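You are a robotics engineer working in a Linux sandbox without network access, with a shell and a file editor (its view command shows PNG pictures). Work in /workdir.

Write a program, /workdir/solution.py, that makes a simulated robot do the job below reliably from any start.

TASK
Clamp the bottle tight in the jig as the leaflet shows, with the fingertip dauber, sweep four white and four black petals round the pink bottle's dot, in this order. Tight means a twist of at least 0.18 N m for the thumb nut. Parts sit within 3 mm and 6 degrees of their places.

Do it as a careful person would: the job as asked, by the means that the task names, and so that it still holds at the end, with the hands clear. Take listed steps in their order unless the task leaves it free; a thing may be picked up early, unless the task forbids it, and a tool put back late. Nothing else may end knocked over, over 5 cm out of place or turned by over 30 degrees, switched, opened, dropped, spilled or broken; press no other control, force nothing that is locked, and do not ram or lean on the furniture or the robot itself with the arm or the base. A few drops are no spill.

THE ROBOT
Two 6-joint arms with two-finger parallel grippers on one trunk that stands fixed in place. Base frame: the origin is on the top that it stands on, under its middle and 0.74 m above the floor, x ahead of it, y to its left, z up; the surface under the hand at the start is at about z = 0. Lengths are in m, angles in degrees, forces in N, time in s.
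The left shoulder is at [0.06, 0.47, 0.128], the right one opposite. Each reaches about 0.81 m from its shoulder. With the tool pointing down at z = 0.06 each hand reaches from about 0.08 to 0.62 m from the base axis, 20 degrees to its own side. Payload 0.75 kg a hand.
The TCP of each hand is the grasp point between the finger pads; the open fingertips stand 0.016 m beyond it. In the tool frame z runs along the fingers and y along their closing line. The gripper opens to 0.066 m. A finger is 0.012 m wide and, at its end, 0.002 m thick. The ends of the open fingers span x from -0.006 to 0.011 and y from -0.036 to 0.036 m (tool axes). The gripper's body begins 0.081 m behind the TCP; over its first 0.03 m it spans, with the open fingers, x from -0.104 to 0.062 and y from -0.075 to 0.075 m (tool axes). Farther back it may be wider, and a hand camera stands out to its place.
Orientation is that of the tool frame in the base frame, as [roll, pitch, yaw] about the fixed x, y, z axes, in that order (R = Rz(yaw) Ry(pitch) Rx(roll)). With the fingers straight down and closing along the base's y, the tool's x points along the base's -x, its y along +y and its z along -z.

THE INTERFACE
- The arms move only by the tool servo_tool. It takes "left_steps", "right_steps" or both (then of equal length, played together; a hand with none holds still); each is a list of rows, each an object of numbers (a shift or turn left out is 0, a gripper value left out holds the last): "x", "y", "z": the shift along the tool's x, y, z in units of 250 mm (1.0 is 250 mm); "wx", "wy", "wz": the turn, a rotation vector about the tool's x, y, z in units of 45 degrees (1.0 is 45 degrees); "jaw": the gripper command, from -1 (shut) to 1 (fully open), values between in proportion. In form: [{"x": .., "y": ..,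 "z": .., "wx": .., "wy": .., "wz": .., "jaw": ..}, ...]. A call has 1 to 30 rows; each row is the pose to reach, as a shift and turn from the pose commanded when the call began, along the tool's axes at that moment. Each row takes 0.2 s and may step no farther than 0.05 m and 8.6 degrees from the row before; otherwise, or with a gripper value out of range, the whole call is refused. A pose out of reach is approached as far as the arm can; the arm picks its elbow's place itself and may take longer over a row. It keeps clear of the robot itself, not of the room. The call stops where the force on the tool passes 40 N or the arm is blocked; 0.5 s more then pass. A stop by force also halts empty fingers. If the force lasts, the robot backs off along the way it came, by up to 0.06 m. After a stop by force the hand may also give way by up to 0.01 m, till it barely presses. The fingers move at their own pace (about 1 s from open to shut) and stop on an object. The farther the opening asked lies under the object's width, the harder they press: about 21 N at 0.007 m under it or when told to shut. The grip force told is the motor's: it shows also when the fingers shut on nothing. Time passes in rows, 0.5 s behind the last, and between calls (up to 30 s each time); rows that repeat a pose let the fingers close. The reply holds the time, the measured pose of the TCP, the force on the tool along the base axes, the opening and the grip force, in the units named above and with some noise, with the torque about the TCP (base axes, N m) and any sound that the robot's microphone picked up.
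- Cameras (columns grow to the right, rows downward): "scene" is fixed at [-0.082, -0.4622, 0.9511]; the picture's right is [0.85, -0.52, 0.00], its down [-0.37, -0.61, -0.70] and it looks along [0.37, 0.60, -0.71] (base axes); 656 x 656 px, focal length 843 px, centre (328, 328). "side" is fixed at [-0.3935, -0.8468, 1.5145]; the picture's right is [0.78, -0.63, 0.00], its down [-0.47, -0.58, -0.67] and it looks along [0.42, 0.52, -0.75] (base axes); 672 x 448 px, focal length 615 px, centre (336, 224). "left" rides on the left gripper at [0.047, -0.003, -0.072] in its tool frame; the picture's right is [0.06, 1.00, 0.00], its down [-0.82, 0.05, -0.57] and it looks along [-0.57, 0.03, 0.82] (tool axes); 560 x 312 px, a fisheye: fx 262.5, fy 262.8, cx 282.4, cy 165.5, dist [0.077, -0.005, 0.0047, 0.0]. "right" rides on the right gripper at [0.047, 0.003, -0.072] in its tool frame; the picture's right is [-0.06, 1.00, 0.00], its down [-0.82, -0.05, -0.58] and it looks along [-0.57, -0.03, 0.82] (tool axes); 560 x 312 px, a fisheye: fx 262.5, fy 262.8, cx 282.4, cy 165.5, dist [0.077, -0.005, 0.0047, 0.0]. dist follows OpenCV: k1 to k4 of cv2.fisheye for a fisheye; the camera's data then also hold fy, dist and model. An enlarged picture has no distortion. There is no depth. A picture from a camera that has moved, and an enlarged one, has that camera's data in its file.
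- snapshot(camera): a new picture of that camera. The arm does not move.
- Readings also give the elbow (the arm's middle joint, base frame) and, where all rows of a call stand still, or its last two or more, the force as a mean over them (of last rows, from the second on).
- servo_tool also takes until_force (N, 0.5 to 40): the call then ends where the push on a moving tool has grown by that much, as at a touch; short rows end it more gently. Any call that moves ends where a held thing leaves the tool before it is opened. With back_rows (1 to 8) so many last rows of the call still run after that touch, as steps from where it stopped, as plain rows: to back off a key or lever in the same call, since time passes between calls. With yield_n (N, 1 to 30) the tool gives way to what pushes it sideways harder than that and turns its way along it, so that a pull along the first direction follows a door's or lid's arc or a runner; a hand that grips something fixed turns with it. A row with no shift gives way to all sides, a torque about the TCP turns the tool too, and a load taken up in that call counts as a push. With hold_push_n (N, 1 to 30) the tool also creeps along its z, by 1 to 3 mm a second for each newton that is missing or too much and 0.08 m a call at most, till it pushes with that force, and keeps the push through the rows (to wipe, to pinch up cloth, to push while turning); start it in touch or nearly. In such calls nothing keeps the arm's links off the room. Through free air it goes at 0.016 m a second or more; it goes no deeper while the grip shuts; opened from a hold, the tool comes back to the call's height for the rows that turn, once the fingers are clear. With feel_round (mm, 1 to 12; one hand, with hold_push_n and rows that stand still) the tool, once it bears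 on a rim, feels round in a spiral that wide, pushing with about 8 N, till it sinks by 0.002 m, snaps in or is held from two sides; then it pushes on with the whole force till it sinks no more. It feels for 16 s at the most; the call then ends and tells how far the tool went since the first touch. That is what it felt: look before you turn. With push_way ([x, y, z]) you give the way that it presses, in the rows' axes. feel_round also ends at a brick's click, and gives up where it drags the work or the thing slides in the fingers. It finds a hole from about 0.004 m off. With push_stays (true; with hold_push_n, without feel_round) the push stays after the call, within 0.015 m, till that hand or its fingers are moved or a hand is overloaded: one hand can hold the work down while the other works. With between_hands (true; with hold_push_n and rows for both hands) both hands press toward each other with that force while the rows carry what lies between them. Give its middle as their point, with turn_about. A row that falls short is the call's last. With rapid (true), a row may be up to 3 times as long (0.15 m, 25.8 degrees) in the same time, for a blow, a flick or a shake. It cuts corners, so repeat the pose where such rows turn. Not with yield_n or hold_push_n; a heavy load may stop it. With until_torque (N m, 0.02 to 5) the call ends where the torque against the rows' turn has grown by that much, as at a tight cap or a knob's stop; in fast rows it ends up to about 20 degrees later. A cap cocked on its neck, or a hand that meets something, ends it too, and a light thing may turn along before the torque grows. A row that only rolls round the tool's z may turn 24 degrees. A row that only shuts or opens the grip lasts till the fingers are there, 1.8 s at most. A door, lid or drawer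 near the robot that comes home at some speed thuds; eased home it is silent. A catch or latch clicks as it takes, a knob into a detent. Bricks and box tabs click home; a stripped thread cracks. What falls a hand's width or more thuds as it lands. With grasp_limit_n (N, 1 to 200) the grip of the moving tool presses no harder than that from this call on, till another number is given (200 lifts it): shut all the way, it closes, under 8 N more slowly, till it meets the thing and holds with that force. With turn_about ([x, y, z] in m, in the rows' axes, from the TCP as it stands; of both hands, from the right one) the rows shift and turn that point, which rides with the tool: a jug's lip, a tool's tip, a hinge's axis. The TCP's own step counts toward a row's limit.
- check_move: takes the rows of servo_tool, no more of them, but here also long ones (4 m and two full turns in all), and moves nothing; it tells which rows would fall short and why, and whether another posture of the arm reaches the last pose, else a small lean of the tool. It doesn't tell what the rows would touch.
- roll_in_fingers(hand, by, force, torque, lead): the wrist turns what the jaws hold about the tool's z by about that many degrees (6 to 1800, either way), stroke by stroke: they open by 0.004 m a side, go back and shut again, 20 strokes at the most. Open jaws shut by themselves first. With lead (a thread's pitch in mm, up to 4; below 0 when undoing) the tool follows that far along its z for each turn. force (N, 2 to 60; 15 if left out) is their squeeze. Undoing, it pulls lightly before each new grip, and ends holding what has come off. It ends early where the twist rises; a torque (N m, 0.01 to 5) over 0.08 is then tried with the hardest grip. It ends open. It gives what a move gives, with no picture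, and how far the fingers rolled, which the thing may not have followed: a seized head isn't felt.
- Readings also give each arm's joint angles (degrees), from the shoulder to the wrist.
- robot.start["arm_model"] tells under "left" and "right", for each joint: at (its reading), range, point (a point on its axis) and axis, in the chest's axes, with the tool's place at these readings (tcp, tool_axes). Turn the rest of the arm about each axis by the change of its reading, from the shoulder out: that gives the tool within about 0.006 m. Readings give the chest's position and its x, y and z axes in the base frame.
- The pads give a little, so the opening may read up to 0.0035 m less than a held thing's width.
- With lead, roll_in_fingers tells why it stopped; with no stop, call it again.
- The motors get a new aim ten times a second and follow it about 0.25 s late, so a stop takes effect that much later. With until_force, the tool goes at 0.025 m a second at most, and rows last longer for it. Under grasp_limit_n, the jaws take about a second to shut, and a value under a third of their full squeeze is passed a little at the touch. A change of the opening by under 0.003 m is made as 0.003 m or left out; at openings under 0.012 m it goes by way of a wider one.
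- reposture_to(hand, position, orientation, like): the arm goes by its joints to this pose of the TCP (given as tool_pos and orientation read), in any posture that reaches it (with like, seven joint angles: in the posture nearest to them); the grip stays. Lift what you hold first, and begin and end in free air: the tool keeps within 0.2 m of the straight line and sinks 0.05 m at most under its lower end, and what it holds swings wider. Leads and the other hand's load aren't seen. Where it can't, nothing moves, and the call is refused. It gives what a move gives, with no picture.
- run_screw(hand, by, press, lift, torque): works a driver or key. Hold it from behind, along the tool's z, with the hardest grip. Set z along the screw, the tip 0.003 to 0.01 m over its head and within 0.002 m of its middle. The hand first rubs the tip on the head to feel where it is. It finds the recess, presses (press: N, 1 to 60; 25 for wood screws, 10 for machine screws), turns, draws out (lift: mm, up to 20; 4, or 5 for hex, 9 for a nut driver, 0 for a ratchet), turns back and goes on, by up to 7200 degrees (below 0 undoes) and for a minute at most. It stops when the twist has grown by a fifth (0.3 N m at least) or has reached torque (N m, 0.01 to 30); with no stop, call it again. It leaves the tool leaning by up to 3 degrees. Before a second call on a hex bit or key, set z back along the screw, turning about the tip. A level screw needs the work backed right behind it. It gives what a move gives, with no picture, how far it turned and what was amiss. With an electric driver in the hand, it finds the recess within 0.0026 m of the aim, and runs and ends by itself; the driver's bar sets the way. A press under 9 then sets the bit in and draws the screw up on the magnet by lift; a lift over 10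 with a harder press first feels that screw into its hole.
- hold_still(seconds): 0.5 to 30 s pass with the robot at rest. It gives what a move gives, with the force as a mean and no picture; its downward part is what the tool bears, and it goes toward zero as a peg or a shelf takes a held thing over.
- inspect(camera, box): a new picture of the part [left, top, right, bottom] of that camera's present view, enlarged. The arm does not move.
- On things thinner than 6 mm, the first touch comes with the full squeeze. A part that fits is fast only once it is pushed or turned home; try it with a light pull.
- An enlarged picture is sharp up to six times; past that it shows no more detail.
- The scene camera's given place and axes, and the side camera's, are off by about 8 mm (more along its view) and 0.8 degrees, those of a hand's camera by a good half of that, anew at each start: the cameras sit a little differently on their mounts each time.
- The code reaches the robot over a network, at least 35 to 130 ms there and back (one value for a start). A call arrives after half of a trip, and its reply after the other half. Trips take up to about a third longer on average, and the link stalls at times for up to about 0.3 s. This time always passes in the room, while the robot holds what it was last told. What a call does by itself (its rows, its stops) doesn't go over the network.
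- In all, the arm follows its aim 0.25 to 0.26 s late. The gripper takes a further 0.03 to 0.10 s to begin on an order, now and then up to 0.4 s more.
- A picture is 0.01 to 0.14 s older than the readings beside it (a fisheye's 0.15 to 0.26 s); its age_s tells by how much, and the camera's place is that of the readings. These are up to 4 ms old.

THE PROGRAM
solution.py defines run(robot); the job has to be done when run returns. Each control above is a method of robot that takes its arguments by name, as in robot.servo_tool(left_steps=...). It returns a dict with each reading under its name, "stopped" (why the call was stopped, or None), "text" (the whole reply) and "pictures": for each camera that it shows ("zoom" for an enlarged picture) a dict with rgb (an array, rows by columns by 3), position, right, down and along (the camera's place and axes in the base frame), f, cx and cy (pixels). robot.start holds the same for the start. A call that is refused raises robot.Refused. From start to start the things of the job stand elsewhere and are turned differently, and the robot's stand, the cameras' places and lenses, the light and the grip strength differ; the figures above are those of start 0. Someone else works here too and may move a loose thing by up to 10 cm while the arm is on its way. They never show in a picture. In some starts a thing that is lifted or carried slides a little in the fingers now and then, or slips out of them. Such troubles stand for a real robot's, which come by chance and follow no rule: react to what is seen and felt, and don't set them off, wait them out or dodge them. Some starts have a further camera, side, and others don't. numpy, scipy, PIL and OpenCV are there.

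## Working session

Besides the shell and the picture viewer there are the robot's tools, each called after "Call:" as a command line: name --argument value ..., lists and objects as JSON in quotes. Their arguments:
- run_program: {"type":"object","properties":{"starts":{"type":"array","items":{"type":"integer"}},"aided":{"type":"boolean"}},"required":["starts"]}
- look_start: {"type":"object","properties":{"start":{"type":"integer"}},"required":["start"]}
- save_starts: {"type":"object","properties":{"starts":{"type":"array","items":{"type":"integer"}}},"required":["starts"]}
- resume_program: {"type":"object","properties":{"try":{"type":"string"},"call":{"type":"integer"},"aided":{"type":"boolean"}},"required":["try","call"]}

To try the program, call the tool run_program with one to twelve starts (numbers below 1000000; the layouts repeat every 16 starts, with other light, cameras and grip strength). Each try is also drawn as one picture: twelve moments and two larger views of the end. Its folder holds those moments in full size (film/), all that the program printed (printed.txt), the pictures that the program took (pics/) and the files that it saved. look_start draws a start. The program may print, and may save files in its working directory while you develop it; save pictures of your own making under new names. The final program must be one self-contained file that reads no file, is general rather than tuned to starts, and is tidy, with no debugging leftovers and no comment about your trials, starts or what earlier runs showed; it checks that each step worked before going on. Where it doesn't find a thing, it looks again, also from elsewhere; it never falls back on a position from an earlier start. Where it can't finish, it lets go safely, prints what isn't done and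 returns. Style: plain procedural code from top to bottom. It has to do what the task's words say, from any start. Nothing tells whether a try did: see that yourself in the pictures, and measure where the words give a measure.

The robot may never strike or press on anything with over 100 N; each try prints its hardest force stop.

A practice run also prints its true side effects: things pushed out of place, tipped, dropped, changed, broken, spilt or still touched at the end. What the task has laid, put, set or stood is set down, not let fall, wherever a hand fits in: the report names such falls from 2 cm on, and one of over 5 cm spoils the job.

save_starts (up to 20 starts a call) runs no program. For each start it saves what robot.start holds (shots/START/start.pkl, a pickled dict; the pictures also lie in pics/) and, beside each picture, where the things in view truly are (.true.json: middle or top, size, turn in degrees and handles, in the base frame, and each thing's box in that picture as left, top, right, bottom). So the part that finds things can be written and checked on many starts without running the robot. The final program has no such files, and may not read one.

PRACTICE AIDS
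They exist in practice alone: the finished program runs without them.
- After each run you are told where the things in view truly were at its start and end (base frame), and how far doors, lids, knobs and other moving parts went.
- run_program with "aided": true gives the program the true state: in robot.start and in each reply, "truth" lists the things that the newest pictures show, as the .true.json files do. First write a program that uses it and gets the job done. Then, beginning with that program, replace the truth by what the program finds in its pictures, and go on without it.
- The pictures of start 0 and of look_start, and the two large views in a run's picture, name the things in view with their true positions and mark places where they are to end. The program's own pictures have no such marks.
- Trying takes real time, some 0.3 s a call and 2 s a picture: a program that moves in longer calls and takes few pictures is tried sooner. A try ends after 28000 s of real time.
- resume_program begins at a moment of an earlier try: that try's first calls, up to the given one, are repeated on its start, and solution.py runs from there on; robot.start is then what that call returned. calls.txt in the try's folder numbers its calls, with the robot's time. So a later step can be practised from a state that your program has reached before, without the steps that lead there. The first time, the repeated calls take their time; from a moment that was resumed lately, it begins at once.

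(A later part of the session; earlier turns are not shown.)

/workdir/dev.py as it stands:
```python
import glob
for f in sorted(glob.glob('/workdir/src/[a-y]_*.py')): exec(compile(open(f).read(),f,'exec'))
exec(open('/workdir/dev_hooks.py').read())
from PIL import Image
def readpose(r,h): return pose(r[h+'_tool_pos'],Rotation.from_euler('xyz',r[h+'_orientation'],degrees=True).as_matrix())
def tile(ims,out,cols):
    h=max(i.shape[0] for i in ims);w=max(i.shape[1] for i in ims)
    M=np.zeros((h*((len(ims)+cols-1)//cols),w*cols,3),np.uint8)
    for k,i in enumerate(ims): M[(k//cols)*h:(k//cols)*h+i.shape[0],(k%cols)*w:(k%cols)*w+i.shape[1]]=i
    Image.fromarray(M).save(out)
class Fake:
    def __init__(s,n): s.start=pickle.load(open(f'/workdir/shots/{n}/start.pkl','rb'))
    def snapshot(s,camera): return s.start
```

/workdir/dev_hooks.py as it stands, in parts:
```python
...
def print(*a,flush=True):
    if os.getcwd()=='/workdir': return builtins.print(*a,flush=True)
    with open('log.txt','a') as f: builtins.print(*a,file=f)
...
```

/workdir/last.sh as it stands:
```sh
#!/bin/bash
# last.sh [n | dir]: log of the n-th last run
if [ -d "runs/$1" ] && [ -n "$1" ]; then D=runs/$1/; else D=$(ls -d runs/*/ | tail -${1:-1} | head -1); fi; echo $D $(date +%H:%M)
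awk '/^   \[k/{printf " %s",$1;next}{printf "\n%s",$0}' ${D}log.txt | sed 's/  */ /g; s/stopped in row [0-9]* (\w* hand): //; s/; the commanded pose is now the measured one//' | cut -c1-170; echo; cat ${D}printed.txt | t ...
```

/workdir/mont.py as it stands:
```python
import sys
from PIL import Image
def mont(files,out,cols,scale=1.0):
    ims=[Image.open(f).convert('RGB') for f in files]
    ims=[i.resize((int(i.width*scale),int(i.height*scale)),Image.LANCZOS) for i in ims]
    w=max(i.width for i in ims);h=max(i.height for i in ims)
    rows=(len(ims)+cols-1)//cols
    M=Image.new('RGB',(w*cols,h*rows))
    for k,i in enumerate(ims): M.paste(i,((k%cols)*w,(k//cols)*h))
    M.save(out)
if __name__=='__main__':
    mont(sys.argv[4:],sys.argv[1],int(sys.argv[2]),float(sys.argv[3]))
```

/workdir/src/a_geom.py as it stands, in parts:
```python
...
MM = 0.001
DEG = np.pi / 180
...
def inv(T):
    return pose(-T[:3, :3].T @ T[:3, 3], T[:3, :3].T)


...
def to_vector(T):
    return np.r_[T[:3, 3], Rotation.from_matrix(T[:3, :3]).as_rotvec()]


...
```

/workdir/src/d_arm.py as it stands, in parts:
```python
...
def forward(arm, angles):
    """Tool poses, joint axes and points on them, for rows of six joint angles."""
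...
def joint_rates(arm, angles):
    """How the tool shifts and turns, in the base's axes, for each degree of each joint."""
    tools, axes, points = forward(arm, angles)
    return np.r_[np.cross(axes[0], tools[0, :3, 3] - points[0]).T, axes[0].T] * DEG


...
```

```bash
cd /workdir; ./last.sh 026_start0 | tail -80; ls runs/026_start0; ls runs/023_start0 | grep -v '^k'
```

```text
closed 14.8
load match 0.97 of 137 [-3.57 -0.67 0.54 -0.04 4.53 -0. ] [k005]
way with 1 vias; gaps [ 6.75 20. 20. ]
 push: None 1023.8 [0.35 0.34 3.24]
 push: None 1025.2 [0.85 0.49 5.13]
 push: None 1026.6 [ 0.14 -0.12 5.6 ]
dip [ 444.52 -300.91 13.23]
 TRUTH [([0.438, -0.303, 0.061], -110.0, 0)]
jig match 0.86 of 43 [ 0.33 0.22 0.03 -0.04 0.12 0.02]
load match 0.96 of 138 [-0.28 -0. -0.13 -0. 0.49 0. ] [k006]
 push: None 1041.4 [4.09 8.2 1.02]
 push: None 1042.9 [4.8 9.15 3.65]
 push: None 1044.3 [4.34 7.42 5.52]
[ 1.73 2.57 -1.48]
 TRUTH [([0.289, 0.045, 0.151], -68.0, 1)]
-35 1045.2 [-0.24 0.44 -0.77] [4.8 8.7 8. ]
-25 1045.9 [-1.89 -2.26 -0.17] [-2.9 -8.2 -2.1]
-15 1046.7 [-1.5 -1.17 -0.56] [ -4.2 -10.3 -2.1]
-5 1047.6 [ 0.69 0.45 -1.18] [ -5.9 -11. -1.3]
5 1048.4 [ 1.34 -1.2 -1.47] [ -4.7 -11.8 -1. ]
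15 1049.2 [ 3.42 -0.08 -2.67] [ -5. -11.6 -1.8]
25 1050.0 [ 3.88 -0.56 -2.9 ] [ -3.3 -12.3 -1. ]
35 1050.7 [ 5.36 -2.33 -3.19] [ -2.8 -12.1 -1.3]
45 1051.5 [ 5.27 -1.06 -2.67] [ -1.2 -12.3 -0.8]
 TRUTH [([0.292, 0.064, 0.15], -69.0, 1)]
load match 0.96 of 137 [ 1.19 0.43 0.12 0.61 -1.77 -0. ] [k007]
 push: None 1064.1 [6.35 2.07 0.38]
 push: None 1065.5 [2.41 0.74 2.57]
 push: None 1066.9 [1.31 0.42 4.08]
 push: None 1068.2 [ 0.59 -0.11 4.55]
 push: None 1069.6 [ 0.35 -0.44 5.68]
dip [ 445.36 -299.64 13.06]
 TRUTH [([0.438, -0.303, 0.061], -110.0, 1)]
jig match 0.79 of 43 [ 0.05 0.29 -0.12 -0.1 0.01 0.01]
load match 0.96 of 137 [ 0.17 -0.11 0.11 -0.17 -0.19 -0. ] [k008]
 push: None 1082.2 [1.1 2.6 6.73]
 push: None 1083.6 [0.09 0.24 5.44]
[ 0.17 2.62 -1.48]
 TRUTH [([0.262, 0.068, 0.151], -65.0, 3)]
145 1084.5 [ 1.55 2.83 -0.65] [ 3.8 11.7 9. ]
155 1085.3 [ 0.24 -1.47 -1.44] [ 4. 10.7 9.1]
165 1086.0 [ 0.48 -0.51 -1.42] [4.2 9.4 8.5]
175 1086.8 [-0.29 -0.47 -2.09] [4.4 9.5 7.9]
185 1087.6 [-1.01 -0.02 -2.87] [ 3.2 10.2 7.8]
195 1088.4 [-2.59 -0.07 -4.4 ] [ 3.9 10.8 6.8]
205 1089.2 [-4.03 0.82 -5.57] [ 3.3 10.8 6. ]
215 1090.0 [-5.72 1.13 -7.06] [ 2.6 10.8 4.9]
225 1090.7 [-7.51 1.7 -8.48] [-0.3 10. 7.4]
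 TRUTH [([0.254, 0.042, 0.145], -58.0, 32)]
load match 0.47 of 167 [ 2.39 0.95 0.21 0.13 10.6 0. ] [k009]
 push: None 1107.9 [-0.6 0.31 2.36]
 push: None 1109.3 [1.25 1.19 3.75]
 push: None 1110.7 [1.18 0.6 3.83]
 push: None 1112.0 [1.07 0.31 3.74]
 push: None 1113.4 [1.14 0.74 3.44]
 push: None 1114.8 [0.95 0.43 4.25]
dip [ 444.55 -247.33 -3.9 ]
 TRUTH [([0.436, -0.252, 0.045], -96.0, 38)]
way with 1 vias; gaps [17.53 20. 20. ]
jig match 0.78 of 45 [ 0.03 0.24 -0.1 -0.13 -0.01 -0.08]
load match 0.28 of 181 [ 5.41 -0.16 -0.46 -0.68 12.22 -0. ] [k010]
 push: None 1135.0 [ 0.25 -0.03 1.94]
 push: None 1136.4 [0.88 2.31 3.67]
 push: None 1137.7 [0.94 1.75 3.64]
 push: None 1139.1 [1.68 2.61 5.66]
 push: None 1140.5 [1.2 1.04 5.53]
[ 0.81 4.99 -16.62]
 TRUTH [([0.284, 0.064, 0.136], -58.0, 47)]
55 1141.3 [ 1.91 0.28 -22.46] [4.9 8.6 5.7]
65 1142.1 [ 3.8 -1.4 -23.1] [5.2 9.8 5.5]
75 1142.9 [ 5.58 -2.23 -23.3 ] [5.9 7.7 3.4]
85 1143.8 [ 7.78 -2.29 -23.68] [7.8 9.7 5. ]
95 1144.5 [ 3.85 0.26 -24.23] [8. 8.4 1.9]
105 1145.3 [-21.98 7.34 -27.41] [ 5.8 12.6 3.3]
115 1146.1 [-18.08 5.5 -28.16] [ 2.3 13.4 4.2]
125 1146.9 [ 6.55 -6.59 -33.16] [ 4.3 11. 2.5]
135 1147.6 [ 7.6 -4.88 -32.86] [-0.9 -3.8 -1.8]
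 TRUTH [([0.269, 0.053, 0.117], -23.0, 88)]
load match 0.58 of 161 [ 1.65 -0.47 1.04 -0.06 8.76 0. ] [k011]

calls.txt
film
film.png
k001_part.jpg
k002_part.jpg
k003_part.jpg
k004_part.jpg
k005_load.jpg
k006_load.jpg
k007_load.jpg
k008_load.jpg
k009_load.jpg
k010_load.jpg
k011_load.jpg
log.txt
pics
printed.txt
records.pkl
solution.py
calls.txt
film
film.png
log.txt
pics
printed.txt
records.pkl
solution.py
state_bar90.pkl
state_bottle0.pkl
state_nut126.pkl
state_nut54.pkl
state_paint.pkl
state_rest90.pkl
state_saddle-105.pkl
state_saddle-15.pkl
state_stop-154.pkl
state_stop154.pkl
```

View /workdir/start0/pics/000_scene.png

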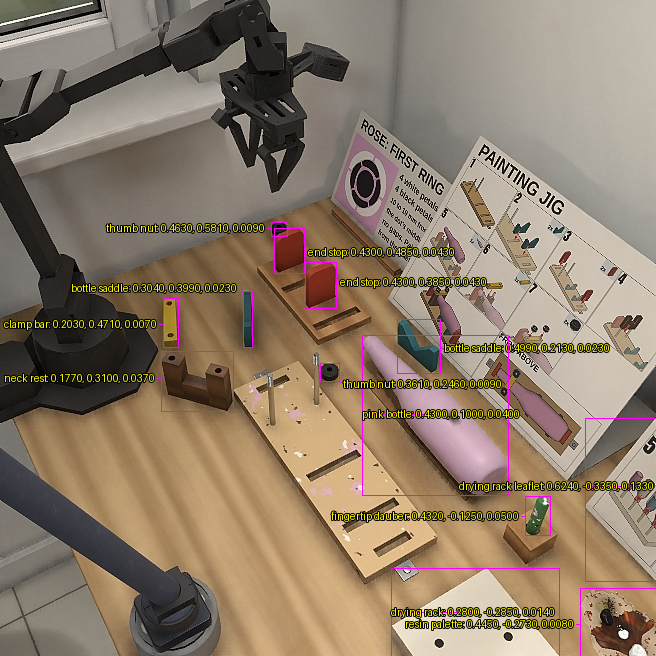

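```bash
cd /workdir; ls runs/001_start0/pics | head -40; ls runs/003_start0/pics | head -40; ls runs/026_start0/pics
```

```text
000_left.json
000_left.png
000_right.json
000_right.png
000_scene.json
000_scene.png
000_side.json
000_side.png
001_zoom.json
001_zoom.png
002_zoom.json
002_zoom.png
003_zoom.json
003_zoom.png
004_zoom.json
004_zoom.png
005_zoom.json
005_zoom.png
006_zoom.json
006_zoom.png
007_zoom.json
007_zoom.png
008_zoom.json
008_zoom.png
009_zoom.json
009_zoom.png
010_zoom.json
010_zoom.png
011_zoom.json
011_zoom.png
012_zoom.json
012_zoom.png
013_zoom.json
013_zoom.png
014_zoom.json
014_zoom.png
015_zoom.json
015_zoom.png
000_left.json
000_left.png
000_right.json
000_right.png
000_scene.json
000_scene.png
000_side.json
000_side.png
007_left.json
007_left.png
012_left.json
012_left.png
016_left.json
016_left.png
021_left.json
021_left.png
026_left.json
026_left.png
031_left.json
031_left.png
036_left.json
036_left.png
041_left.json
041_left.png
046_left.json
046_left.png
107_right.json
107_right.png
112_right.json
112_right.png
116_right.json
116_right.png
121_right.json
121_right.png
125_right.json
125_right.png
669_right.json
669_right.png
671_right.json
671_right.png
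679_right.json
679_right.png
688_scene.json
688_scene.png
691_right.json
691_right.png
702_scene.json
702_scene.png
712_scene.json
712_scene.png
715_right.json
715_right.png
716_zoom.json
716_zoom.png
725_scene.json
725_scene.png
728_right.json
728_right.png
735_scene.json
735_scene.png
745_scene.json
745_scene.png
748_right.json
748_right.png
749_zoom.json
749_zoom.png
764_scene.json
764_scene.png
768_right.json
768_right.png
784_scene.json
784_scene.png
794_scene.json
794_scene.png
797_right.json
797_right.png
798_zoom.json
798_zoom.png
```

```bash
cd /workdir; python3 mont.py /tmp/m.png 5 0.3 runs/001_start0/pics/0*_zoom.png; python3 -c "
from PIL import Image
print(Image.open('/tmp/m.png').size)"; python3 mont.py /tmp/m2.png 3 0.7 runs/026_start0/pics/7*_zoom.png
```

```text
(980, 588)
```

View /tmp/m.png

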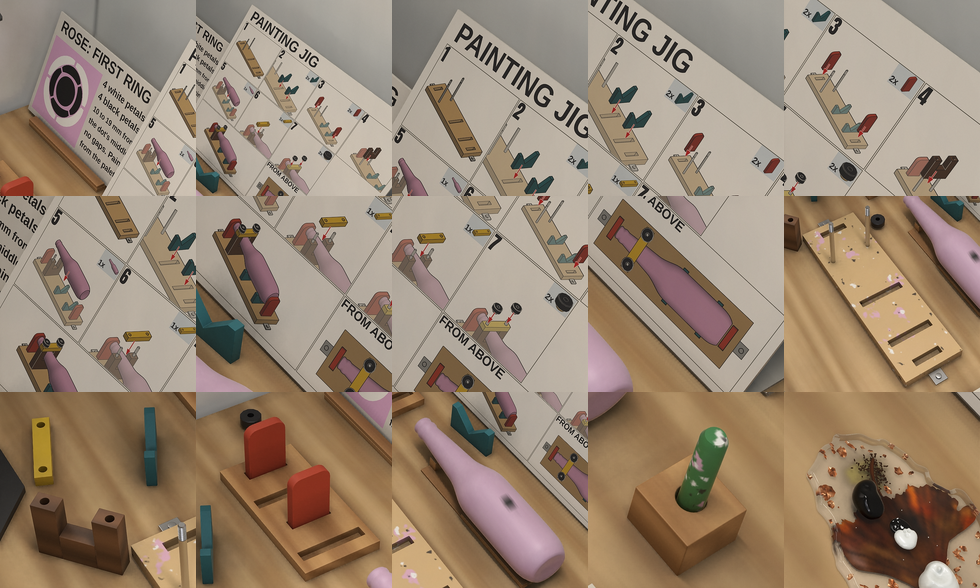

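View /tmp/m2.png

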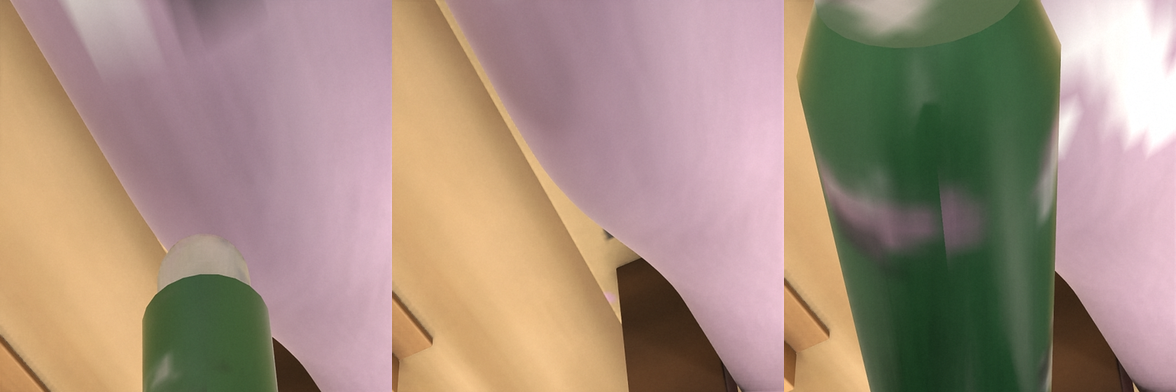

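View /workdir/runs/001_start0/pics/001_zoom.png

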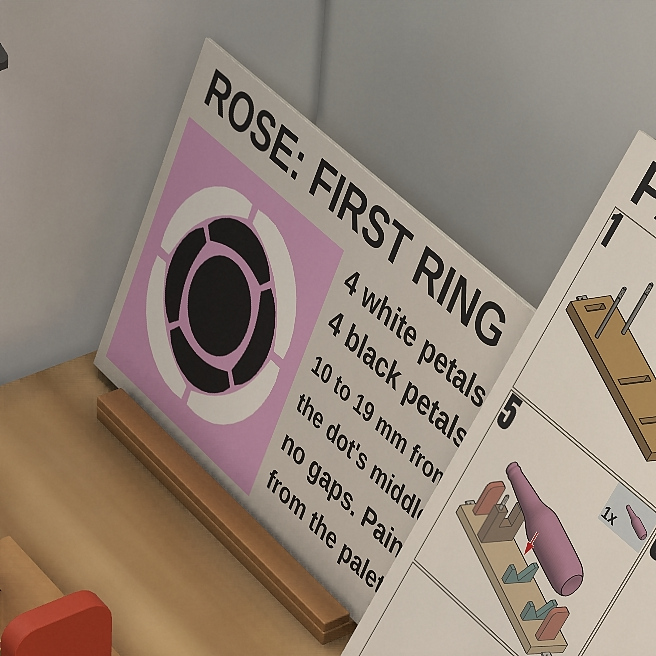

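View /workdir/runs/001_start0/pics/015_zoom.png

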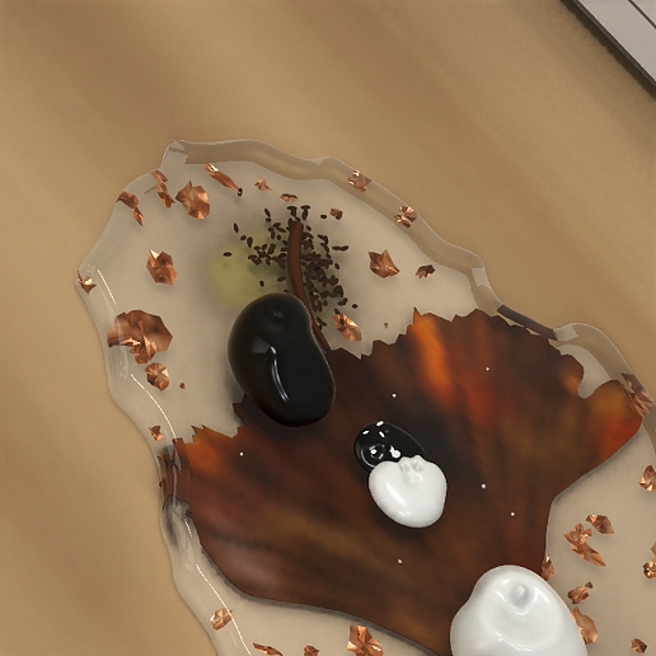

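```bash
cd /workdir; cat /tmp/t.py; echo ----; cat /tmp/t2.py; cat > /tmp/t3.py <<'E'
exec(open('/workdir/dev.py').read())
L,arm=pickle.load(open('/workdir/runs/027_start0/data.pkl','rb'))
def ik(T,q):
    q=q.copy()
    for _ in range(8):
        t=forward(arm,q)[0][0];g=np.r_[T[:3,3]-t[:3,3],to_vector(T@inv(t))[3:]]
        q=q+np.linalg.solve(joint_rates(arm,q),g)
    return q
print(arm['angles'])
for l in L:
    q=ik(l['read'],l['q']);c=ik(l['C'],l['q']);J=joint_rates(arm,q)/DEG
    tau=J.T@np.r_[l['f'],l['m']]
    l['qq'],l['c'],l['tau']=q,c,tau
for l in L[36:]: print(l['tag'],l['qq']-L[0]['qq'],l['c']-l['qq'],l['tau'])
for j in range(6):
    x=np.array([l['c'][j]-l['qq'][j] for l in L]);y=np.array([l['tau'][j] for l in L]);p=np.polyfit(x,y,1);print(j,p,np.std(y-np.polyval(p,x)),y.min(),y.max())
print(joint_rates(arm,L[0]['qq'])[:3]/MM)
E
python3 /tmp/t3.py
```

```text
exec(open('/workdir/dev.py').read())
L,arm=pickle.load(open('runs/027_start0/data.pkl','rb'))
def ik(T,q):
    q=q.copy()
    for _ in range(6):
        t=forward(arm,q)[0][0];q=q+np.linalg.solve(joint_rates(arm,q),np.r_[T[:3,3]-t[:3,3],to_vector(T@inv(t))[3:]])
    return q
for l in L:
    l['qr']=ik(l['read'],l['q']);l['qc']=ik(l['C'],l['q']);l['tau']=joint_rates(arm,l['qr']).T@np.r_[l['f'],l['m']]/DEG
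pickle.dump((L,arm),open('/tmp/d.pkl','wb'))
W,H=1300,150;im=np.full((H*5,W,3),255,np.uint8)
for j in range(5):
    qc=np.array([l['qc'][j] for l in L]);qr=np.array([l['qr'][j] for l in L]);tau=np.array([l['tau'][j] for l in L]);e=qc-qr
    k=np.polyfit(e,tau,1);print(j,'e range',e.min().round(2),e.max().round(2),'tau/deg',k,'res',np.std(tau-np.polyval(k,e)).round(3),'tau',tau.min().round(2),tau.max().round(2))
    m=qc.mean();sc=.45*H/max(np.abs(qc-m).max(),np.abs(qr-m).max())
    for y,c in((qc-m,(255,0,0)),(qr-m,(0,0,255)),(e,(0,160,0))):
        cv2.polylines(im,[np.c_[np.arange(len(y))*W/len(y),H*(j+.5)-y*sc].astype(np.int32)],False,c,1,cv2.LINE_AA)
    cv2.putText(im,'j%d +-%.1f'%(j+1,.45*H/sc),(5,H*j+14),0,.5,(0,0,0))
Image.fromarray(im).save('/tmp/m.png')
----
exec(open('/workdir/dev.py').read())
L,arm=pickle.load(open('/tmp/d.pkl','rb'))
E=np.array([l['qc']-l['qr'] for l in L]);f=np.array([l['f'] for l in L]);m=np.array([l['m'] for l in L])
X=np.c_[E[:,:5],np.ones(len(E))]
for nm,Y in(('f',f),('m',m)):
    A=np.linalg.lstsq(X,Y,rcond=None)[0];print(nm,'per deg\n',A.T,'res',(Y-X@A).std(0),'sd',Y.std(0))
Jq=joint_rates(arm,L[80]['qr'])/DEG;print('J pos\n',Jq[:3],L[80]['qr'])
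for nm,P in(('3',np.linalg.inv(Jq[:3,:3]).T),('6',np.linalg.inv(Jq).T[:3]),('ls',np.linalg.pinv(Jq[:3].T))): print(nm,'\n',P)
c=L[:72]
for k in range(0,72,2): l=c[k];print(k*10,l['qc']-l['qr'],np.array(l['f']),np.array(l['m'])) if 34<=k else 0
[66.9 24.7 61.9  3.1 69.2  4.3]
circle [ 0.08  0.13 -0.34  0.09  0.23 -0.22] [ 0.12  0.31  0.07  0.03 -0.3   0.17] [ 0.12  1.23  3.7  -0.08  2.64 -0.  ]
circle [ 0.07  0.68 -1.17  0.15  0.49 -0.13] [ 0.29  0.37 -0.09 -0.11 -0.2   0.29] [ 0.04  1.68  3.77 -0.08  2.53 -0.03]
circle [ 0.44  1.33 -2.08 -0.02  0.73  0.27] [ 0.13  0.26 -0.07 -0.05 -0.1   0.13] [ 0.19  1.78  3.95 -0.05  2.66 -0.02]
circle [ 0.6   1.71 -2.8   0.01  1.05  0.44] [ 0.21  0.36 -0.13 -0.19 -0.15  0.25] [0.57 1.5  3.92 0.14 2.8  0.  ]
circle [ 0.96  2.04 -3.19 -0.15  0.98  0.81] [ 0.13  0.4  -0.35 -0.15  0.15  0.19] [ 0.02  1.79  4.05 -0.08  2.78 -0.01]
circle [ 1.18  2.2  -3.49 -0.25  1.11  1.05] [ 0.21  0.51 -0.5  -0.19  0.18  0.27] [-0.57  1.43  3.79 -0.25  2.7  -0.01]
circle [ 1.57  2.58 -4.17 -0.53  1.49  1.52] [ 0.14  0.27 -0.05 -0.05 -0.13  0.14] [-0.12  1.57  3.87 -0.06  2.75  0.04]
circle [ 1.92  2.78 -4.52 -0.64  1.62  1.79] [ 0.12  0.1   0.26 -0.08 -0.27  0.21] [ 0.17  1.13  2.61  0.03  1.85 -0.02]
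circle [ 2.29  2.73 -4.42 -0.8   1.55  2.17] [ 0.07  0.04  0.33 -0.06 -0.28  0.16] [0.27 1.35 3.13 0.06 2.19 0.03]
circle [ 2.53  2.77 -4.51 -0.91  1.59  2.43] [ 0.13 -0.22  0.79 -0.08 -0.49  0.22] [-0.11 -1.26 -1.47  0.06 -0.63  0.02]
circle [ 2.82  2.76 -4.42 -1.02  1.59  2.73] [ 0.14 -0.55  1.25 -0.09 -0.72  0.21] [ 0.51 -1.56 -2.55  0.31 -1.55  0.03]
circle [ 3.03  2.78 -3.29 -1.14  1.03  2.97] [ 0.18 -1.01  0.84 -0.08 -0.46  0.23] [-0.62 -1.49 -3.74 -0.04 -2.65  0.05]
circle [ 3.35  2.72 -2.41 -1.28  0.7   3.22] [ 0.09 -1.47  0.81 -0.03 -0.47  0.2 ] [ 0.21 -1.   -4.03  0.21 -3.11  0.03]
circle [ 3.51  2.06 -1.45 -1.39  0.29  3.46] [ 0.11 -1.4   0.81  0.   -0.44  0.12] [ 0.3  -0.45 -3.85  0.19 -3.18 -0.02]
circle [ 3.61  1.38 -0.15 -1.42 -0.33  3.54] [ 0.14 -1.36  0.55 -0.01 -0.21  0.16] [-0.29 -0.67 -4.07  0.06 -3.2   0.01]
circle [ 3.7   0.63  0.88 -1.45 -0.62  3.62] [ 0.13 -1.28  0.59 -0.01 -0.34  0.15] [-0.28 -0.47 -3.77  0.05 -3.02  0.01]
circle [ 3.65  0.01  1.88 -1.43 -1.    3.55] [ 0.2  -1.33  0.66 -0.04 -0.36  0.22] [-0.07 -0.85 -4.03  0.12 -3.03  0.02]
circle [ 3.7  -0.69  3.04 -1.44 -1.45  3.57] [ 0.12 -1.28  0.56 -0.   -0.3   0.14] [-0.55 -1.22 -4.66 -0.05 -3.37  0.02]
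circle [ 3.66 -1.29  3.87 -1.43 -1.78  3.52] [ 0.06 -1.31  0.72  0.04 -0.33  0.07] [-0.21 -0.71 -4.07  0.07 -3.07  0.02]
circle [ 3.67 -1.72  4.48 -1.52 -1.85  3.57] [-0.1  -1.47  1.02  0.21 -0.58 -0.16] [-0.47 -0.31 -3.68 -0.13 -2.87 -0.  ]
circle [ 3.48 -2.55  5.87 -1.44 -2.5   3.33] [-0.12 -1.15  0.44  0.22 -0.2  -0.16] [ 0.43 -0.59 -4.    0.18 -2.96 -0.02]
circle [ 3.25 -2.79  6.07 -1.34 -2.46  3.08] [-0.14 -1.35  0.91  0.24 -0.48 -0.19] [-0.07 -0.82 -4.1   0.02 -3.01  0.  ]
circle [ 2.96 -3.07  6.56 -1.21 -2.55  2.76] [-0.13 -1.41  0.95  0.24 -0.55 -0.2 ] [-0.41 -0.22 -3.71 -0.14 -2.91 -0.03]
circle [ 2.56 -3.51  7.39 -0.93 -3.01  2.26] [-0.06 -1.21  0.5   0.1  -0.2  -0.05] [ 0.2   0.22 -3.39  0.07 -2.79 -0.04]
circle [ 2.19 -3.57  7.47 -0.77 -3.02  1.86] [-0.02 -1.28  0.61  0.1  -0.25 -0.02] [ 0.05  0.1  -3.4   0.05 -2.77  0.02]
circle [ 1.82 -3.58  7.44 -0.65 -2.96  1.56] [ 0.   -1.29  0.68  0.14 -0.3  -0.1 ] [ 0.16 -0.09 -3.51  0.08 -2.81 -0.02]
circle [ 1.57 -3.61  7.46 -0.55 -2.94  1.3 ] [-0.09 -1.17  0.52  0.18 -0.25 -0.2 ] [-0.34  0.01 -3.16 -0.12 -2.59 -0.03]
circle [ 1.15 -3.6   7.37 -0.26 -2.84  0.8 ] [ 0.01 -0.98  0.29  0.03 -0.22 -0.05] [ 0.11  0.72 -1.08  0.03 -1.26 -0.01]
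circle [ 0.88 -3.65  7.45 -0.14 -2.85  0.51] [-0.03 -0.62 -0.26  0.05 -0.02 -0.07] [-0.15  1.77  1.53 -0.14  0.37 -0.02]
circle [ 0.69 -3.7   6.88 -0.1  -2.6   0.32] [-0.1  -0.17 -0.31  0.12 -0.02 -0.15] [-0.01  2.35  3.35 -0.14  1.64  0.01]
circle [ 0.39 -3.73  6.36 -0.   -2.54  0.  ] [-0.02  0.35 -0.55  0.11  0.2  -0.05] [0.61 1.57 3.58 0.1  2.2  0.03]
circle [ 0.29 -3.24  5.29  0.12 -2.14 -0.12] [-0.09  0.42 -0.36  0.05  0.14 -0.09] [0.63 1.45 3.72 0.08 2.39 0.03]
circle [ 0.11 -2.53  4.17  0.09 -1.63 -0.23] [-0.03  0.33 -0.21  0.13 -0.02 -0.07] [ 0.83  1.25  3.83  0.1   2.61 -0.02]
circle [ 0.1  -1.94  3.31  0.08 -1.36 -0.21] [-0.08  0.38 -0.38  0.15  0.1  -0.12] [ 0.59  1.47  3.73  0.01  2.45 -0.03]
circle [ 0.09 -1.19  1.87  0.07 -0.67 -0.17] [-0.07  0.3  -0.01  0.15 -0.19 -0.12] [ 0.37  1.66  3.9  -0.03  2.55 -0.  ]
circle [ 0.06 -0.64  1.07  0.11 -0.41 -0.28] [ 0.02  0.43 -0.29  0.06 -0.05  0.08] [ 0.17  1.38  3.79 -0.11  2.62 -0.  ]
home [ 1.86 -0.58  1.78 -0.43 -0.8   1.36] [ 0.07 -0.58  0.52 -0.19 -0.36  0.37] [-0.12 -1.22 -3.23  0.07 -2.18 -0.02]
z [ 1.86 -0.65  2.02 -0.57 -0.87  1.5 ] [ 0.07 -0.51  0.29 -0.05 -0.3   0.23] [ 0.45 -1.02 -3.16  0.27 -2.18  0.03]
z [ 1.88 -0.68  2.04 -0.62 -0.87  1.62] [ 0.06 -0.46 -0.16 -0.01  0.11  0.13] [-0.59  1.79  0.26 -0.13 -0.68  0.07]
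z [ 1.89 -0.69  2.05 -0.56 -0.57  1.55] [ 0.05 -0.41 -0.61 -0.08  0.21  0.23] [-0.45  2.06  1.91 -0.16  0.61  0.02]
z [ 1.9  -0.72  1.44 -0.58 -0.03  1.6 ] [ 0.03 -0.34 -0.45 -0.06  0.07  0.21] [0.16 1.97 2.59 0.04 1.24 0.04]
z [ 1.89 -0.74  1.41 -0.57  0.13  1.6 ] [ 0.04 -0.28 -0.86 -0.08  0.33  0.24] [0.49 2.2  2.08 0.18 0.68 0.03]
z [ 1.86 -0.72  0.74 -0.58  0.68  1.6 ] [ 0.07 -0.25 -0.66 -0.08  0.18  0.26] [-0.17  2.71  3.2  -0.11  1.47  0.01]
z [ 1.9  -0.79  0.2  -0.63  1.08  1.67] [ 0.03 -0.14 -0.58 -0.05  0.2   0.22] [0.5  2.3  2.85 0.12 1.35 0.01]
z [ 1.83 -0.76 -0.33 -0.51  1.48  1.59] [ 0.1  -0.11 -0.52 -0.17  0.21  0.32] [0.28 1.9  2.96 0.09 1.65 0.02]
z [ 1.84 -0.73 -0.41 -0.51  1.53  1.6 ] [ 0.09 -0.19  0.04 -0.16 -0.26  0.29] [-0.28 -0.36 -0.01 -0.02  0.25  0.02]
z [ 1.85 -0.71 -0.45 -0.59  1.25  1.7 ] [ 0.08 -0.26  0.54 -0.08 -0.39  0.16] [-0.28 -0.75 -1.82 -0.   -1.18  0.01]
z [ 1.88 -0.77 -0.09 -0.6   0.84  1.7 ] [ 0.05 -0.25  0.63 -0.06 -0.39  0.13] [-0.54 -1.39 -2.53 -0.08 -1.5   0.  ]
z [ 1.87 -0.73  0.25 -0.59  0.46  1.67] [ 0.06 -0.33  0.74 -0.06 -0.42  0.14] [-0.3  -1.57 -2.54 -0.02 -1.42  0.  ]
z [ 1.84 -0.74  0.68 -0.56  0.06  1.61] [ 0.09 -0.36  0.76 -0.07 -0.42  0.17] [ 0.14 -1.26 -2.31  0.12 -1.35 -0.03]
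z [ 1.85 -0.67  1.06 -0.59 -0.31  1.7 ] [ 0.08 -0.47  0.81 -0.03 -0.45  0.05] [-0.09 -1.48 -2.78  0.05 -1.65 -0.01]
z [ 1.88 -0.73  1.4  -0.61 -0.69  1.7 ] [ 0.05 -0.43  0.91 -0.01 -0.47  0.03] [-0.27 -1.27 -2.68  0.   -1.69 -0.  ]
z [ 1.88 -0.69  1.51 -0.6  -0.84  1.69] [ 0.06 -0.5   1.22 -0.01 -0.72  0.01] [-0.3  -1.01 -2.29 -0.02 -1.43  0.01]
z [ 1.89 -0.72  2.32 -0.57 -1.32  1.67] [ 0.05 -0.49  0.83 -0.03 -0.64  0.  ] [-0.31 -0.89 -2.68 -0.02 -1.82  0.  ]
z [ 1.89 -0.67  2.64 -0.67 -1.78  1.67] [ 0.05 -0.56  0.92  0.08 -0.57 -0.03] [-0.47 -1.23 -2.78 -0.06 -1.74 -0.03]
z [ 1.87 -0.65  2.86 -0.76 -2.01  1.68] [ 0.07 -0.6   1.12  0.18 -0.73 -0.06] [-0.17 -0.92 -2.33  0.05 -1.47 -0.01]
z [ 1.9  -0.65  3.23 -0.77 -2.39  1.69] [ 0.03 -0.62  1.15  0.2  -0.74 -0.1 ] [-0.43 -1.28 -2.76 -0.06 -1.69 -0.01]
z [ 1.9  -0.69  4.14 -0.73 -2.95  1.65] [ 0.03 -0.58  0.64  0.17 -0.57 -0.09] [-0.67 -0.81 -2.86 -0.08 -1.97  0.04]
z [ 1.89 -0.7   4.35 -0.77 -3.26  1.73] [ 0.05 -0.59  0.83  0.22 -0.65 -0.19] [-0.07 -1.   -2.88  0.07 -1.91  0.03]
z [ 1.89 -0.73  4.41 -0.77 -3.3   1.73] [ 0.04 -0.55  0.36  0.21 -0.22 -0.16] [ 0.13 -0.66 -1.1   0.09 -0.67  0.05]
z [ 1.87 -0.75  4.46 -0.7  -3.11  1.61] [ 0.07 -0.51 -0.08  0.13 -0.02 -0.02] [-0.03  1.59  1.59 -0.01  0.52  0.04]
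z [ 1.9  -0.78  4.23 -0.71 -2.76  1.67] [ 0.03 -0.47 -0.26  0.13  0.01 -0.05] [-0.57  2.48  2.96 -0.23  1.32 -0.01]
z [ 1.87 -0.7   3.47 -0.72 -2.17  1.67] [ 0.06 -0.53  0.1   0.13 -0.19 -0.03] [0.22 1.96 2.93 0.06 1.53 0.02]
z [ 1.86 -0.79  3.21 -0.73 -1.83  1.69] [ 0.07 -0.43 -0.06  0.13 -0.13 -0.02] [1.   2.37 2.98 0.27 1.41 0.  ]
z [ 1.88 -0.77  2.96 -0.69 -1.49  1.62] [ 0.05 -0.42 -0.23  0.08 -0.08  0.08] [ 0.33  2.19  2.86  0.02  1.36 -0.03]
z [ 1.89 -0.82  2.43 -0.72 -1.11  1.65] [ 0.04 -0.35 -0.12  0.1  -0.05  0.07] [0.33 2.38 3.58 0.07 1.93 0.01]
dwell [ 1.86 -0.81  2.24 -0.71 -0.93  1.64] [ 0.07 -0.36  0.06  0.1  -0.23  0.09] [-0.24  1.44  2.01 -0.07  0.99  0.02]
dwell [ 1.87 -0.86  2.25 -0.73 -0.99  1.64] [ 0.06 -0.31  0.05  0.11 -0.17  0.08] [-0.23  1.56  1.9  -0.08  0.86  0.04]
dwell [ 1.86 -0.79  2.06 -0.72 -0.88  1.64] [ 0.07 -0.38  0.24  0.11 -0.29  0.09] [ 0.06  1.48  1.91 -0.02  0.91 -0.02]
dwell [ 1.87 -0.84  2.12 -0.73 -0.98  1.64] [ 0.07 -0.32  0.19  0.12 -0.19  0.09] [0.08 0.3  0.86 0.03 0.52 0.03]
dwell [ 1.87 -0.87  2.13 -0.74 -0.96  1.65] [ 0.06 -0.29  0.18  0.12 -0.21  0.08] [0.19 0.83 1.14 0.08 0.56 0.04]
rx [ 1.87 -0.87  2.1  -0.74 -0.94  1.65] [ 0.06 -0.3   0.2   0.12 -0.23  0.08] [ 0.18  0.82  1.08  0.06  0.5  -0.03]
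rx [ 1.91 -0.79  1.92 -1.68 -0.59  2.21] [ 0.04 -0.37  0.38  0.2  -0.52 -0.17] [0.33 1.7  3.02 0.14 1.74 0.03]
rx [ 1.89 -0.8   1.95 -2.3  -0.75  2.12] [ 0.08 -0.36  0.34 -0.04 -0.29  0.24] [0.21 0.12 0.2  0.14 0.24 0.02]
rx [ 1.93 -0.81  1.73 -3.15 -0.46  2.64] [ 0.06 -0.35  0.56 -0.05 -0.51  0.05] [-0.36  1.7   3.57 -0.07  2.23  0.02]
rx [ 1.97 -0.78  1.72 -4.11 -0.5   3.19] [ 0.03 -0.37  0.57  0.05 -0.4  -0.18] [ 0.06  0.31 -0.4   0.06 -0.42 -0.01]
rx [ 1.95 -0.78  1.7  -3.74 -0.52  2.95] [ 0.03 -0.38  0.59  0.54 -0.46 -0.27] [ 0.23 -0.29 -1.03  0.03 -0.63  0.01]
rx [ 1.89 -0.81  1.78 -2.87 -0.63  2.6 ] [ 0.07 -0.35  0.52  0.53 -0.41 -0.23] [-0.35 -0.36 -0.67 -0.15 -0.39  0.02]
rx [ 1.96 -0.8   1.76 -2.1  -0.8   2.48] [-0.02 -0.36  0.54  0.62 -0.31 -0.43] [-0.28 -1.06 -1.64 -0.11 -0.83 -0.01]
rx [ 1.94 -0.82  1.84 -1.24 -0.91  2.15] [-0.01 -0.34  0.47  0.62 -0.25 -0.42] [-0.66 -0.71 -1.75 -0.24 -1.1  -0.01]
rx [ 1.97 -0.82  1.83 -0.45 -1.08  1.98] [-0.05 -0.35  0.48  0.69 -0.14 -0.57] [-0.38 -0.63 -1.26 -0.18 -0.69 -0.03]
rx [ 2.02 -0.85  2.12  0.4  -1.29  1.72] [-0.12 -0.32  0.2   0.71  0.03 -0.64] [ 0.08 -0.87 -2.55  0.   -1.72 -0.05]
rx [ 2.01 -0.86  2.18  1.56 -1.38  1.1 ] [-0.13 -0.31  0.14  0.41  0.07 -0.35] [-0.2   0.4   0.45 -0.15  0.16  0.01]
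rx [ 1.99 -0.83  2.07  2.47 -1.24  0.69] [-0.12 -0.34  0.26  0.36 -0.11 -0.26] [-0.15  0.52  0.61 -0.13  0.24  0.01]
rx [ 2.01 -0.83  2.06  1.67 -1.21  1.08] [-0.12 -0.34  0.26  0.3  -0.1  -0.33] [0.39 1.19 1.74 0.1  0.87 0.  ]
rx [ 2.   -0.83  2.06  1.13 -1.04  1.1 ] [-0.1  -0.33  0.26 -0.02 -0.22 -0.02] [0.46 1.22 1.99 0.13 1.08 0.01]
rx [ 2.01 -0.85  2.03  0.32 -0.85  1.32] [-0.09 -0.32  0.28 -0.08 -0.37  0.08] [0.2  1.09 1.97 0.06 1.11 0.02]
rx [ 2.01 -0.89  2.12 -0.6  -1.14  1.7 ] [-0.07 -0.27  0.19 -0.02 -0.02  0.02] [-0.17 -0.58 -2.32  0.07 -1.65  0.03]
ry [ 2.   -0.92  2.17 -0.6  -1.18  1.69] [-0.07 -0.25  0.13 -0.02  0.01  0.03] [-0.2  -0.68 -2.17  0.06 -1.48  0.01]
ry [ 2.   -0.86  2.1  -0.62 -0.65  1.66] [-0.07 -0.27  0.15  0.06  0.31  0.04] [-0.27 -0.21 -0.21 -0.02 -0.21  0.03]
ry [ 1.97 -0.84  1.99 -0.62  0.25  1.63] [-0.04 -0.26  0.2   0.12  0.24  0.06] [ 0.4   0.   -0.43  0.19 -0.52  0.03]
ry [ 2.01 -0.83  2.01 -0.84  1.14  1.72] [-0.08 -0.24  0.12  0.4   0.18 -0.05] [-0.14  1.31  1.32 -0.01  0.43  0.05]
ry [ 2.03 -0.88  2.09 -0.6   1.69  1.72] [-0.1  -0.16 -0.02  0.21  0.45 -0.06] [ 0.1  -0.13 -0.57  0.05 -0.58 -0.  ]
ry [ 1.99 -0.97  1.95 -0.49  1.91  1.66] [-0.06 -0.1   0.18  0.04 -0.59  0.01] [ 0.13  1.32  3.1  -0.1   2.15  0.02]
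ry [ 2.01 -0.89  1.72 -0.99  1.17  2.04] [-0.08 -0.21  0.47  0.49 -0.68 -0.35] [ 0.03 -0.    1.03  0.07  1.05  0.01]
ry [ 1.99 -0.88  1.71 -0.94  0.05  2.09] [-0.06 -0.25  0.53  0.38 -0.39 -0.38] [-0.17 -1.22 -1.76 -0.05 -0.86 -0.01]
ry [ 1.98 -0.81  1.59 -0.81 -0.41  2.07] [-0.04 -0.35  0.72  0.19 -0.75 -0.35] [-0.15 -0.14 -0.2  -0.05  0.02  0.04]
ry [ 1.99 -0.84  1.75 -1.12 -1.73  2.08] [-0.06 -0.36  0.61  0.45 -0.26 -0.33] [-0.35 -1.11 -2.54 -0.03 -1.62 -0.01]
ry [ 2.01 -0.82  1.72 -1.11 -2.22  2.13] [-0.07 -0.4   0.7   0.37 -0.6  -0.36] [ 0.19 -0.44 -0.84  0.04 -0.42 -0.03]
ry [ 1.98 -0.91  1.96 -1.29 -3.44  2.06] [-0.04 -0.34  0.53  0.49 -0.2  -0.27] [ 0.27 -2.04 -3.15  0.19 -1.74  0.02]
ry [ 2.02 -0.88  1.98 -1.3  -4.11  2.13] [-0.08 -0.4   0.57  0.44 -0.37 -0.31] [ 0.28 -0.42 -1.03  0.07 -0.59 -0.04]
ry [ 2.08 -0.83  1.87 -1.48 -3.84  2.19] [-0.14 -0.43  0.61  0.68  0.2  -0.39] [-0.37 -1.09 -2.26 -0.04 -1.55 -0.01]
ry [ 2.07 -0.92  2.11 -1.16 -2.91  2.16] [-0.14 -0.31  0.32  0.43  0.09 -0.39] [-0.59 -0.02  0.19 -0.18  0.03 -0.01]
ry [ 2.07 -0.81  1.91 -1.06 -2.12  2.1 ] [-0.13 -0.38  0.46  0.38  0.13 -0.35] [ 0.12 -0.07 -0.33  0.04 -0.38  0.02]
ry [ 2.08 -0.81  1.92 -0.98 -1.03  2.18] [-0.15 -0.35  0.39  0.36 -0.13 -0.46] [-0.27  0.09  0.02 -0.05 -0.1   0.03]
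dwell [ 2.06 -0.89  2.08 -1.04 -1.2   2.08] [-0.12 -0.27  0.23  0.42  0.04 -0.35] [-0.25 -0.28 -0.55  0.01 -0.39  0.01]
dwell [ 2.05 -0.81  1.91 -1.03 -1.01  2.08] [-0.12 -0.35  0.4   0.41 -0.15 -0.36] [-0.09 -0.21 -0.5   0.02 -0.35 -0.01]
dwell [ 2.06 -0.84  1.96 -1.03 -1.03  2.09] [-0.13 -0.32  0.35  0.41 -0.13 -0.36] [ 0.1   0.34 -0.05  0.09 -0.22  0.02]
0 [-0.03  0.  ] 0.34065381388680976 -0.6676599999999995 1.1539600000000019
1 [1.21 0.88] 1.0284099211698698 -2.042650813028232 2.713611809001745
2 [-5.45  1.62] 1.6680288361755151 -4.6559046341069195 4.330251309024822
3 [-0.12  0.02] 0.10628466058589212 -0.2517983660467388 0.3078979861083782
4 [3.85 0.67] 1.7609680054884704 -3.368523605696149 2.8851412019717744
5 [0.03 0.01] 0.022334131664630604 -0.054700270472055904 0.0736981722272721
[[-9.03  0.65 -1.17 -2.97 -1.43  0.  ]
 [ 3.97  1.38 -2.49  1.37 -2.84 -0.  ]
 [ 0.   -9.86 -6.65  0.24 -1.43 -0.  ]]
```

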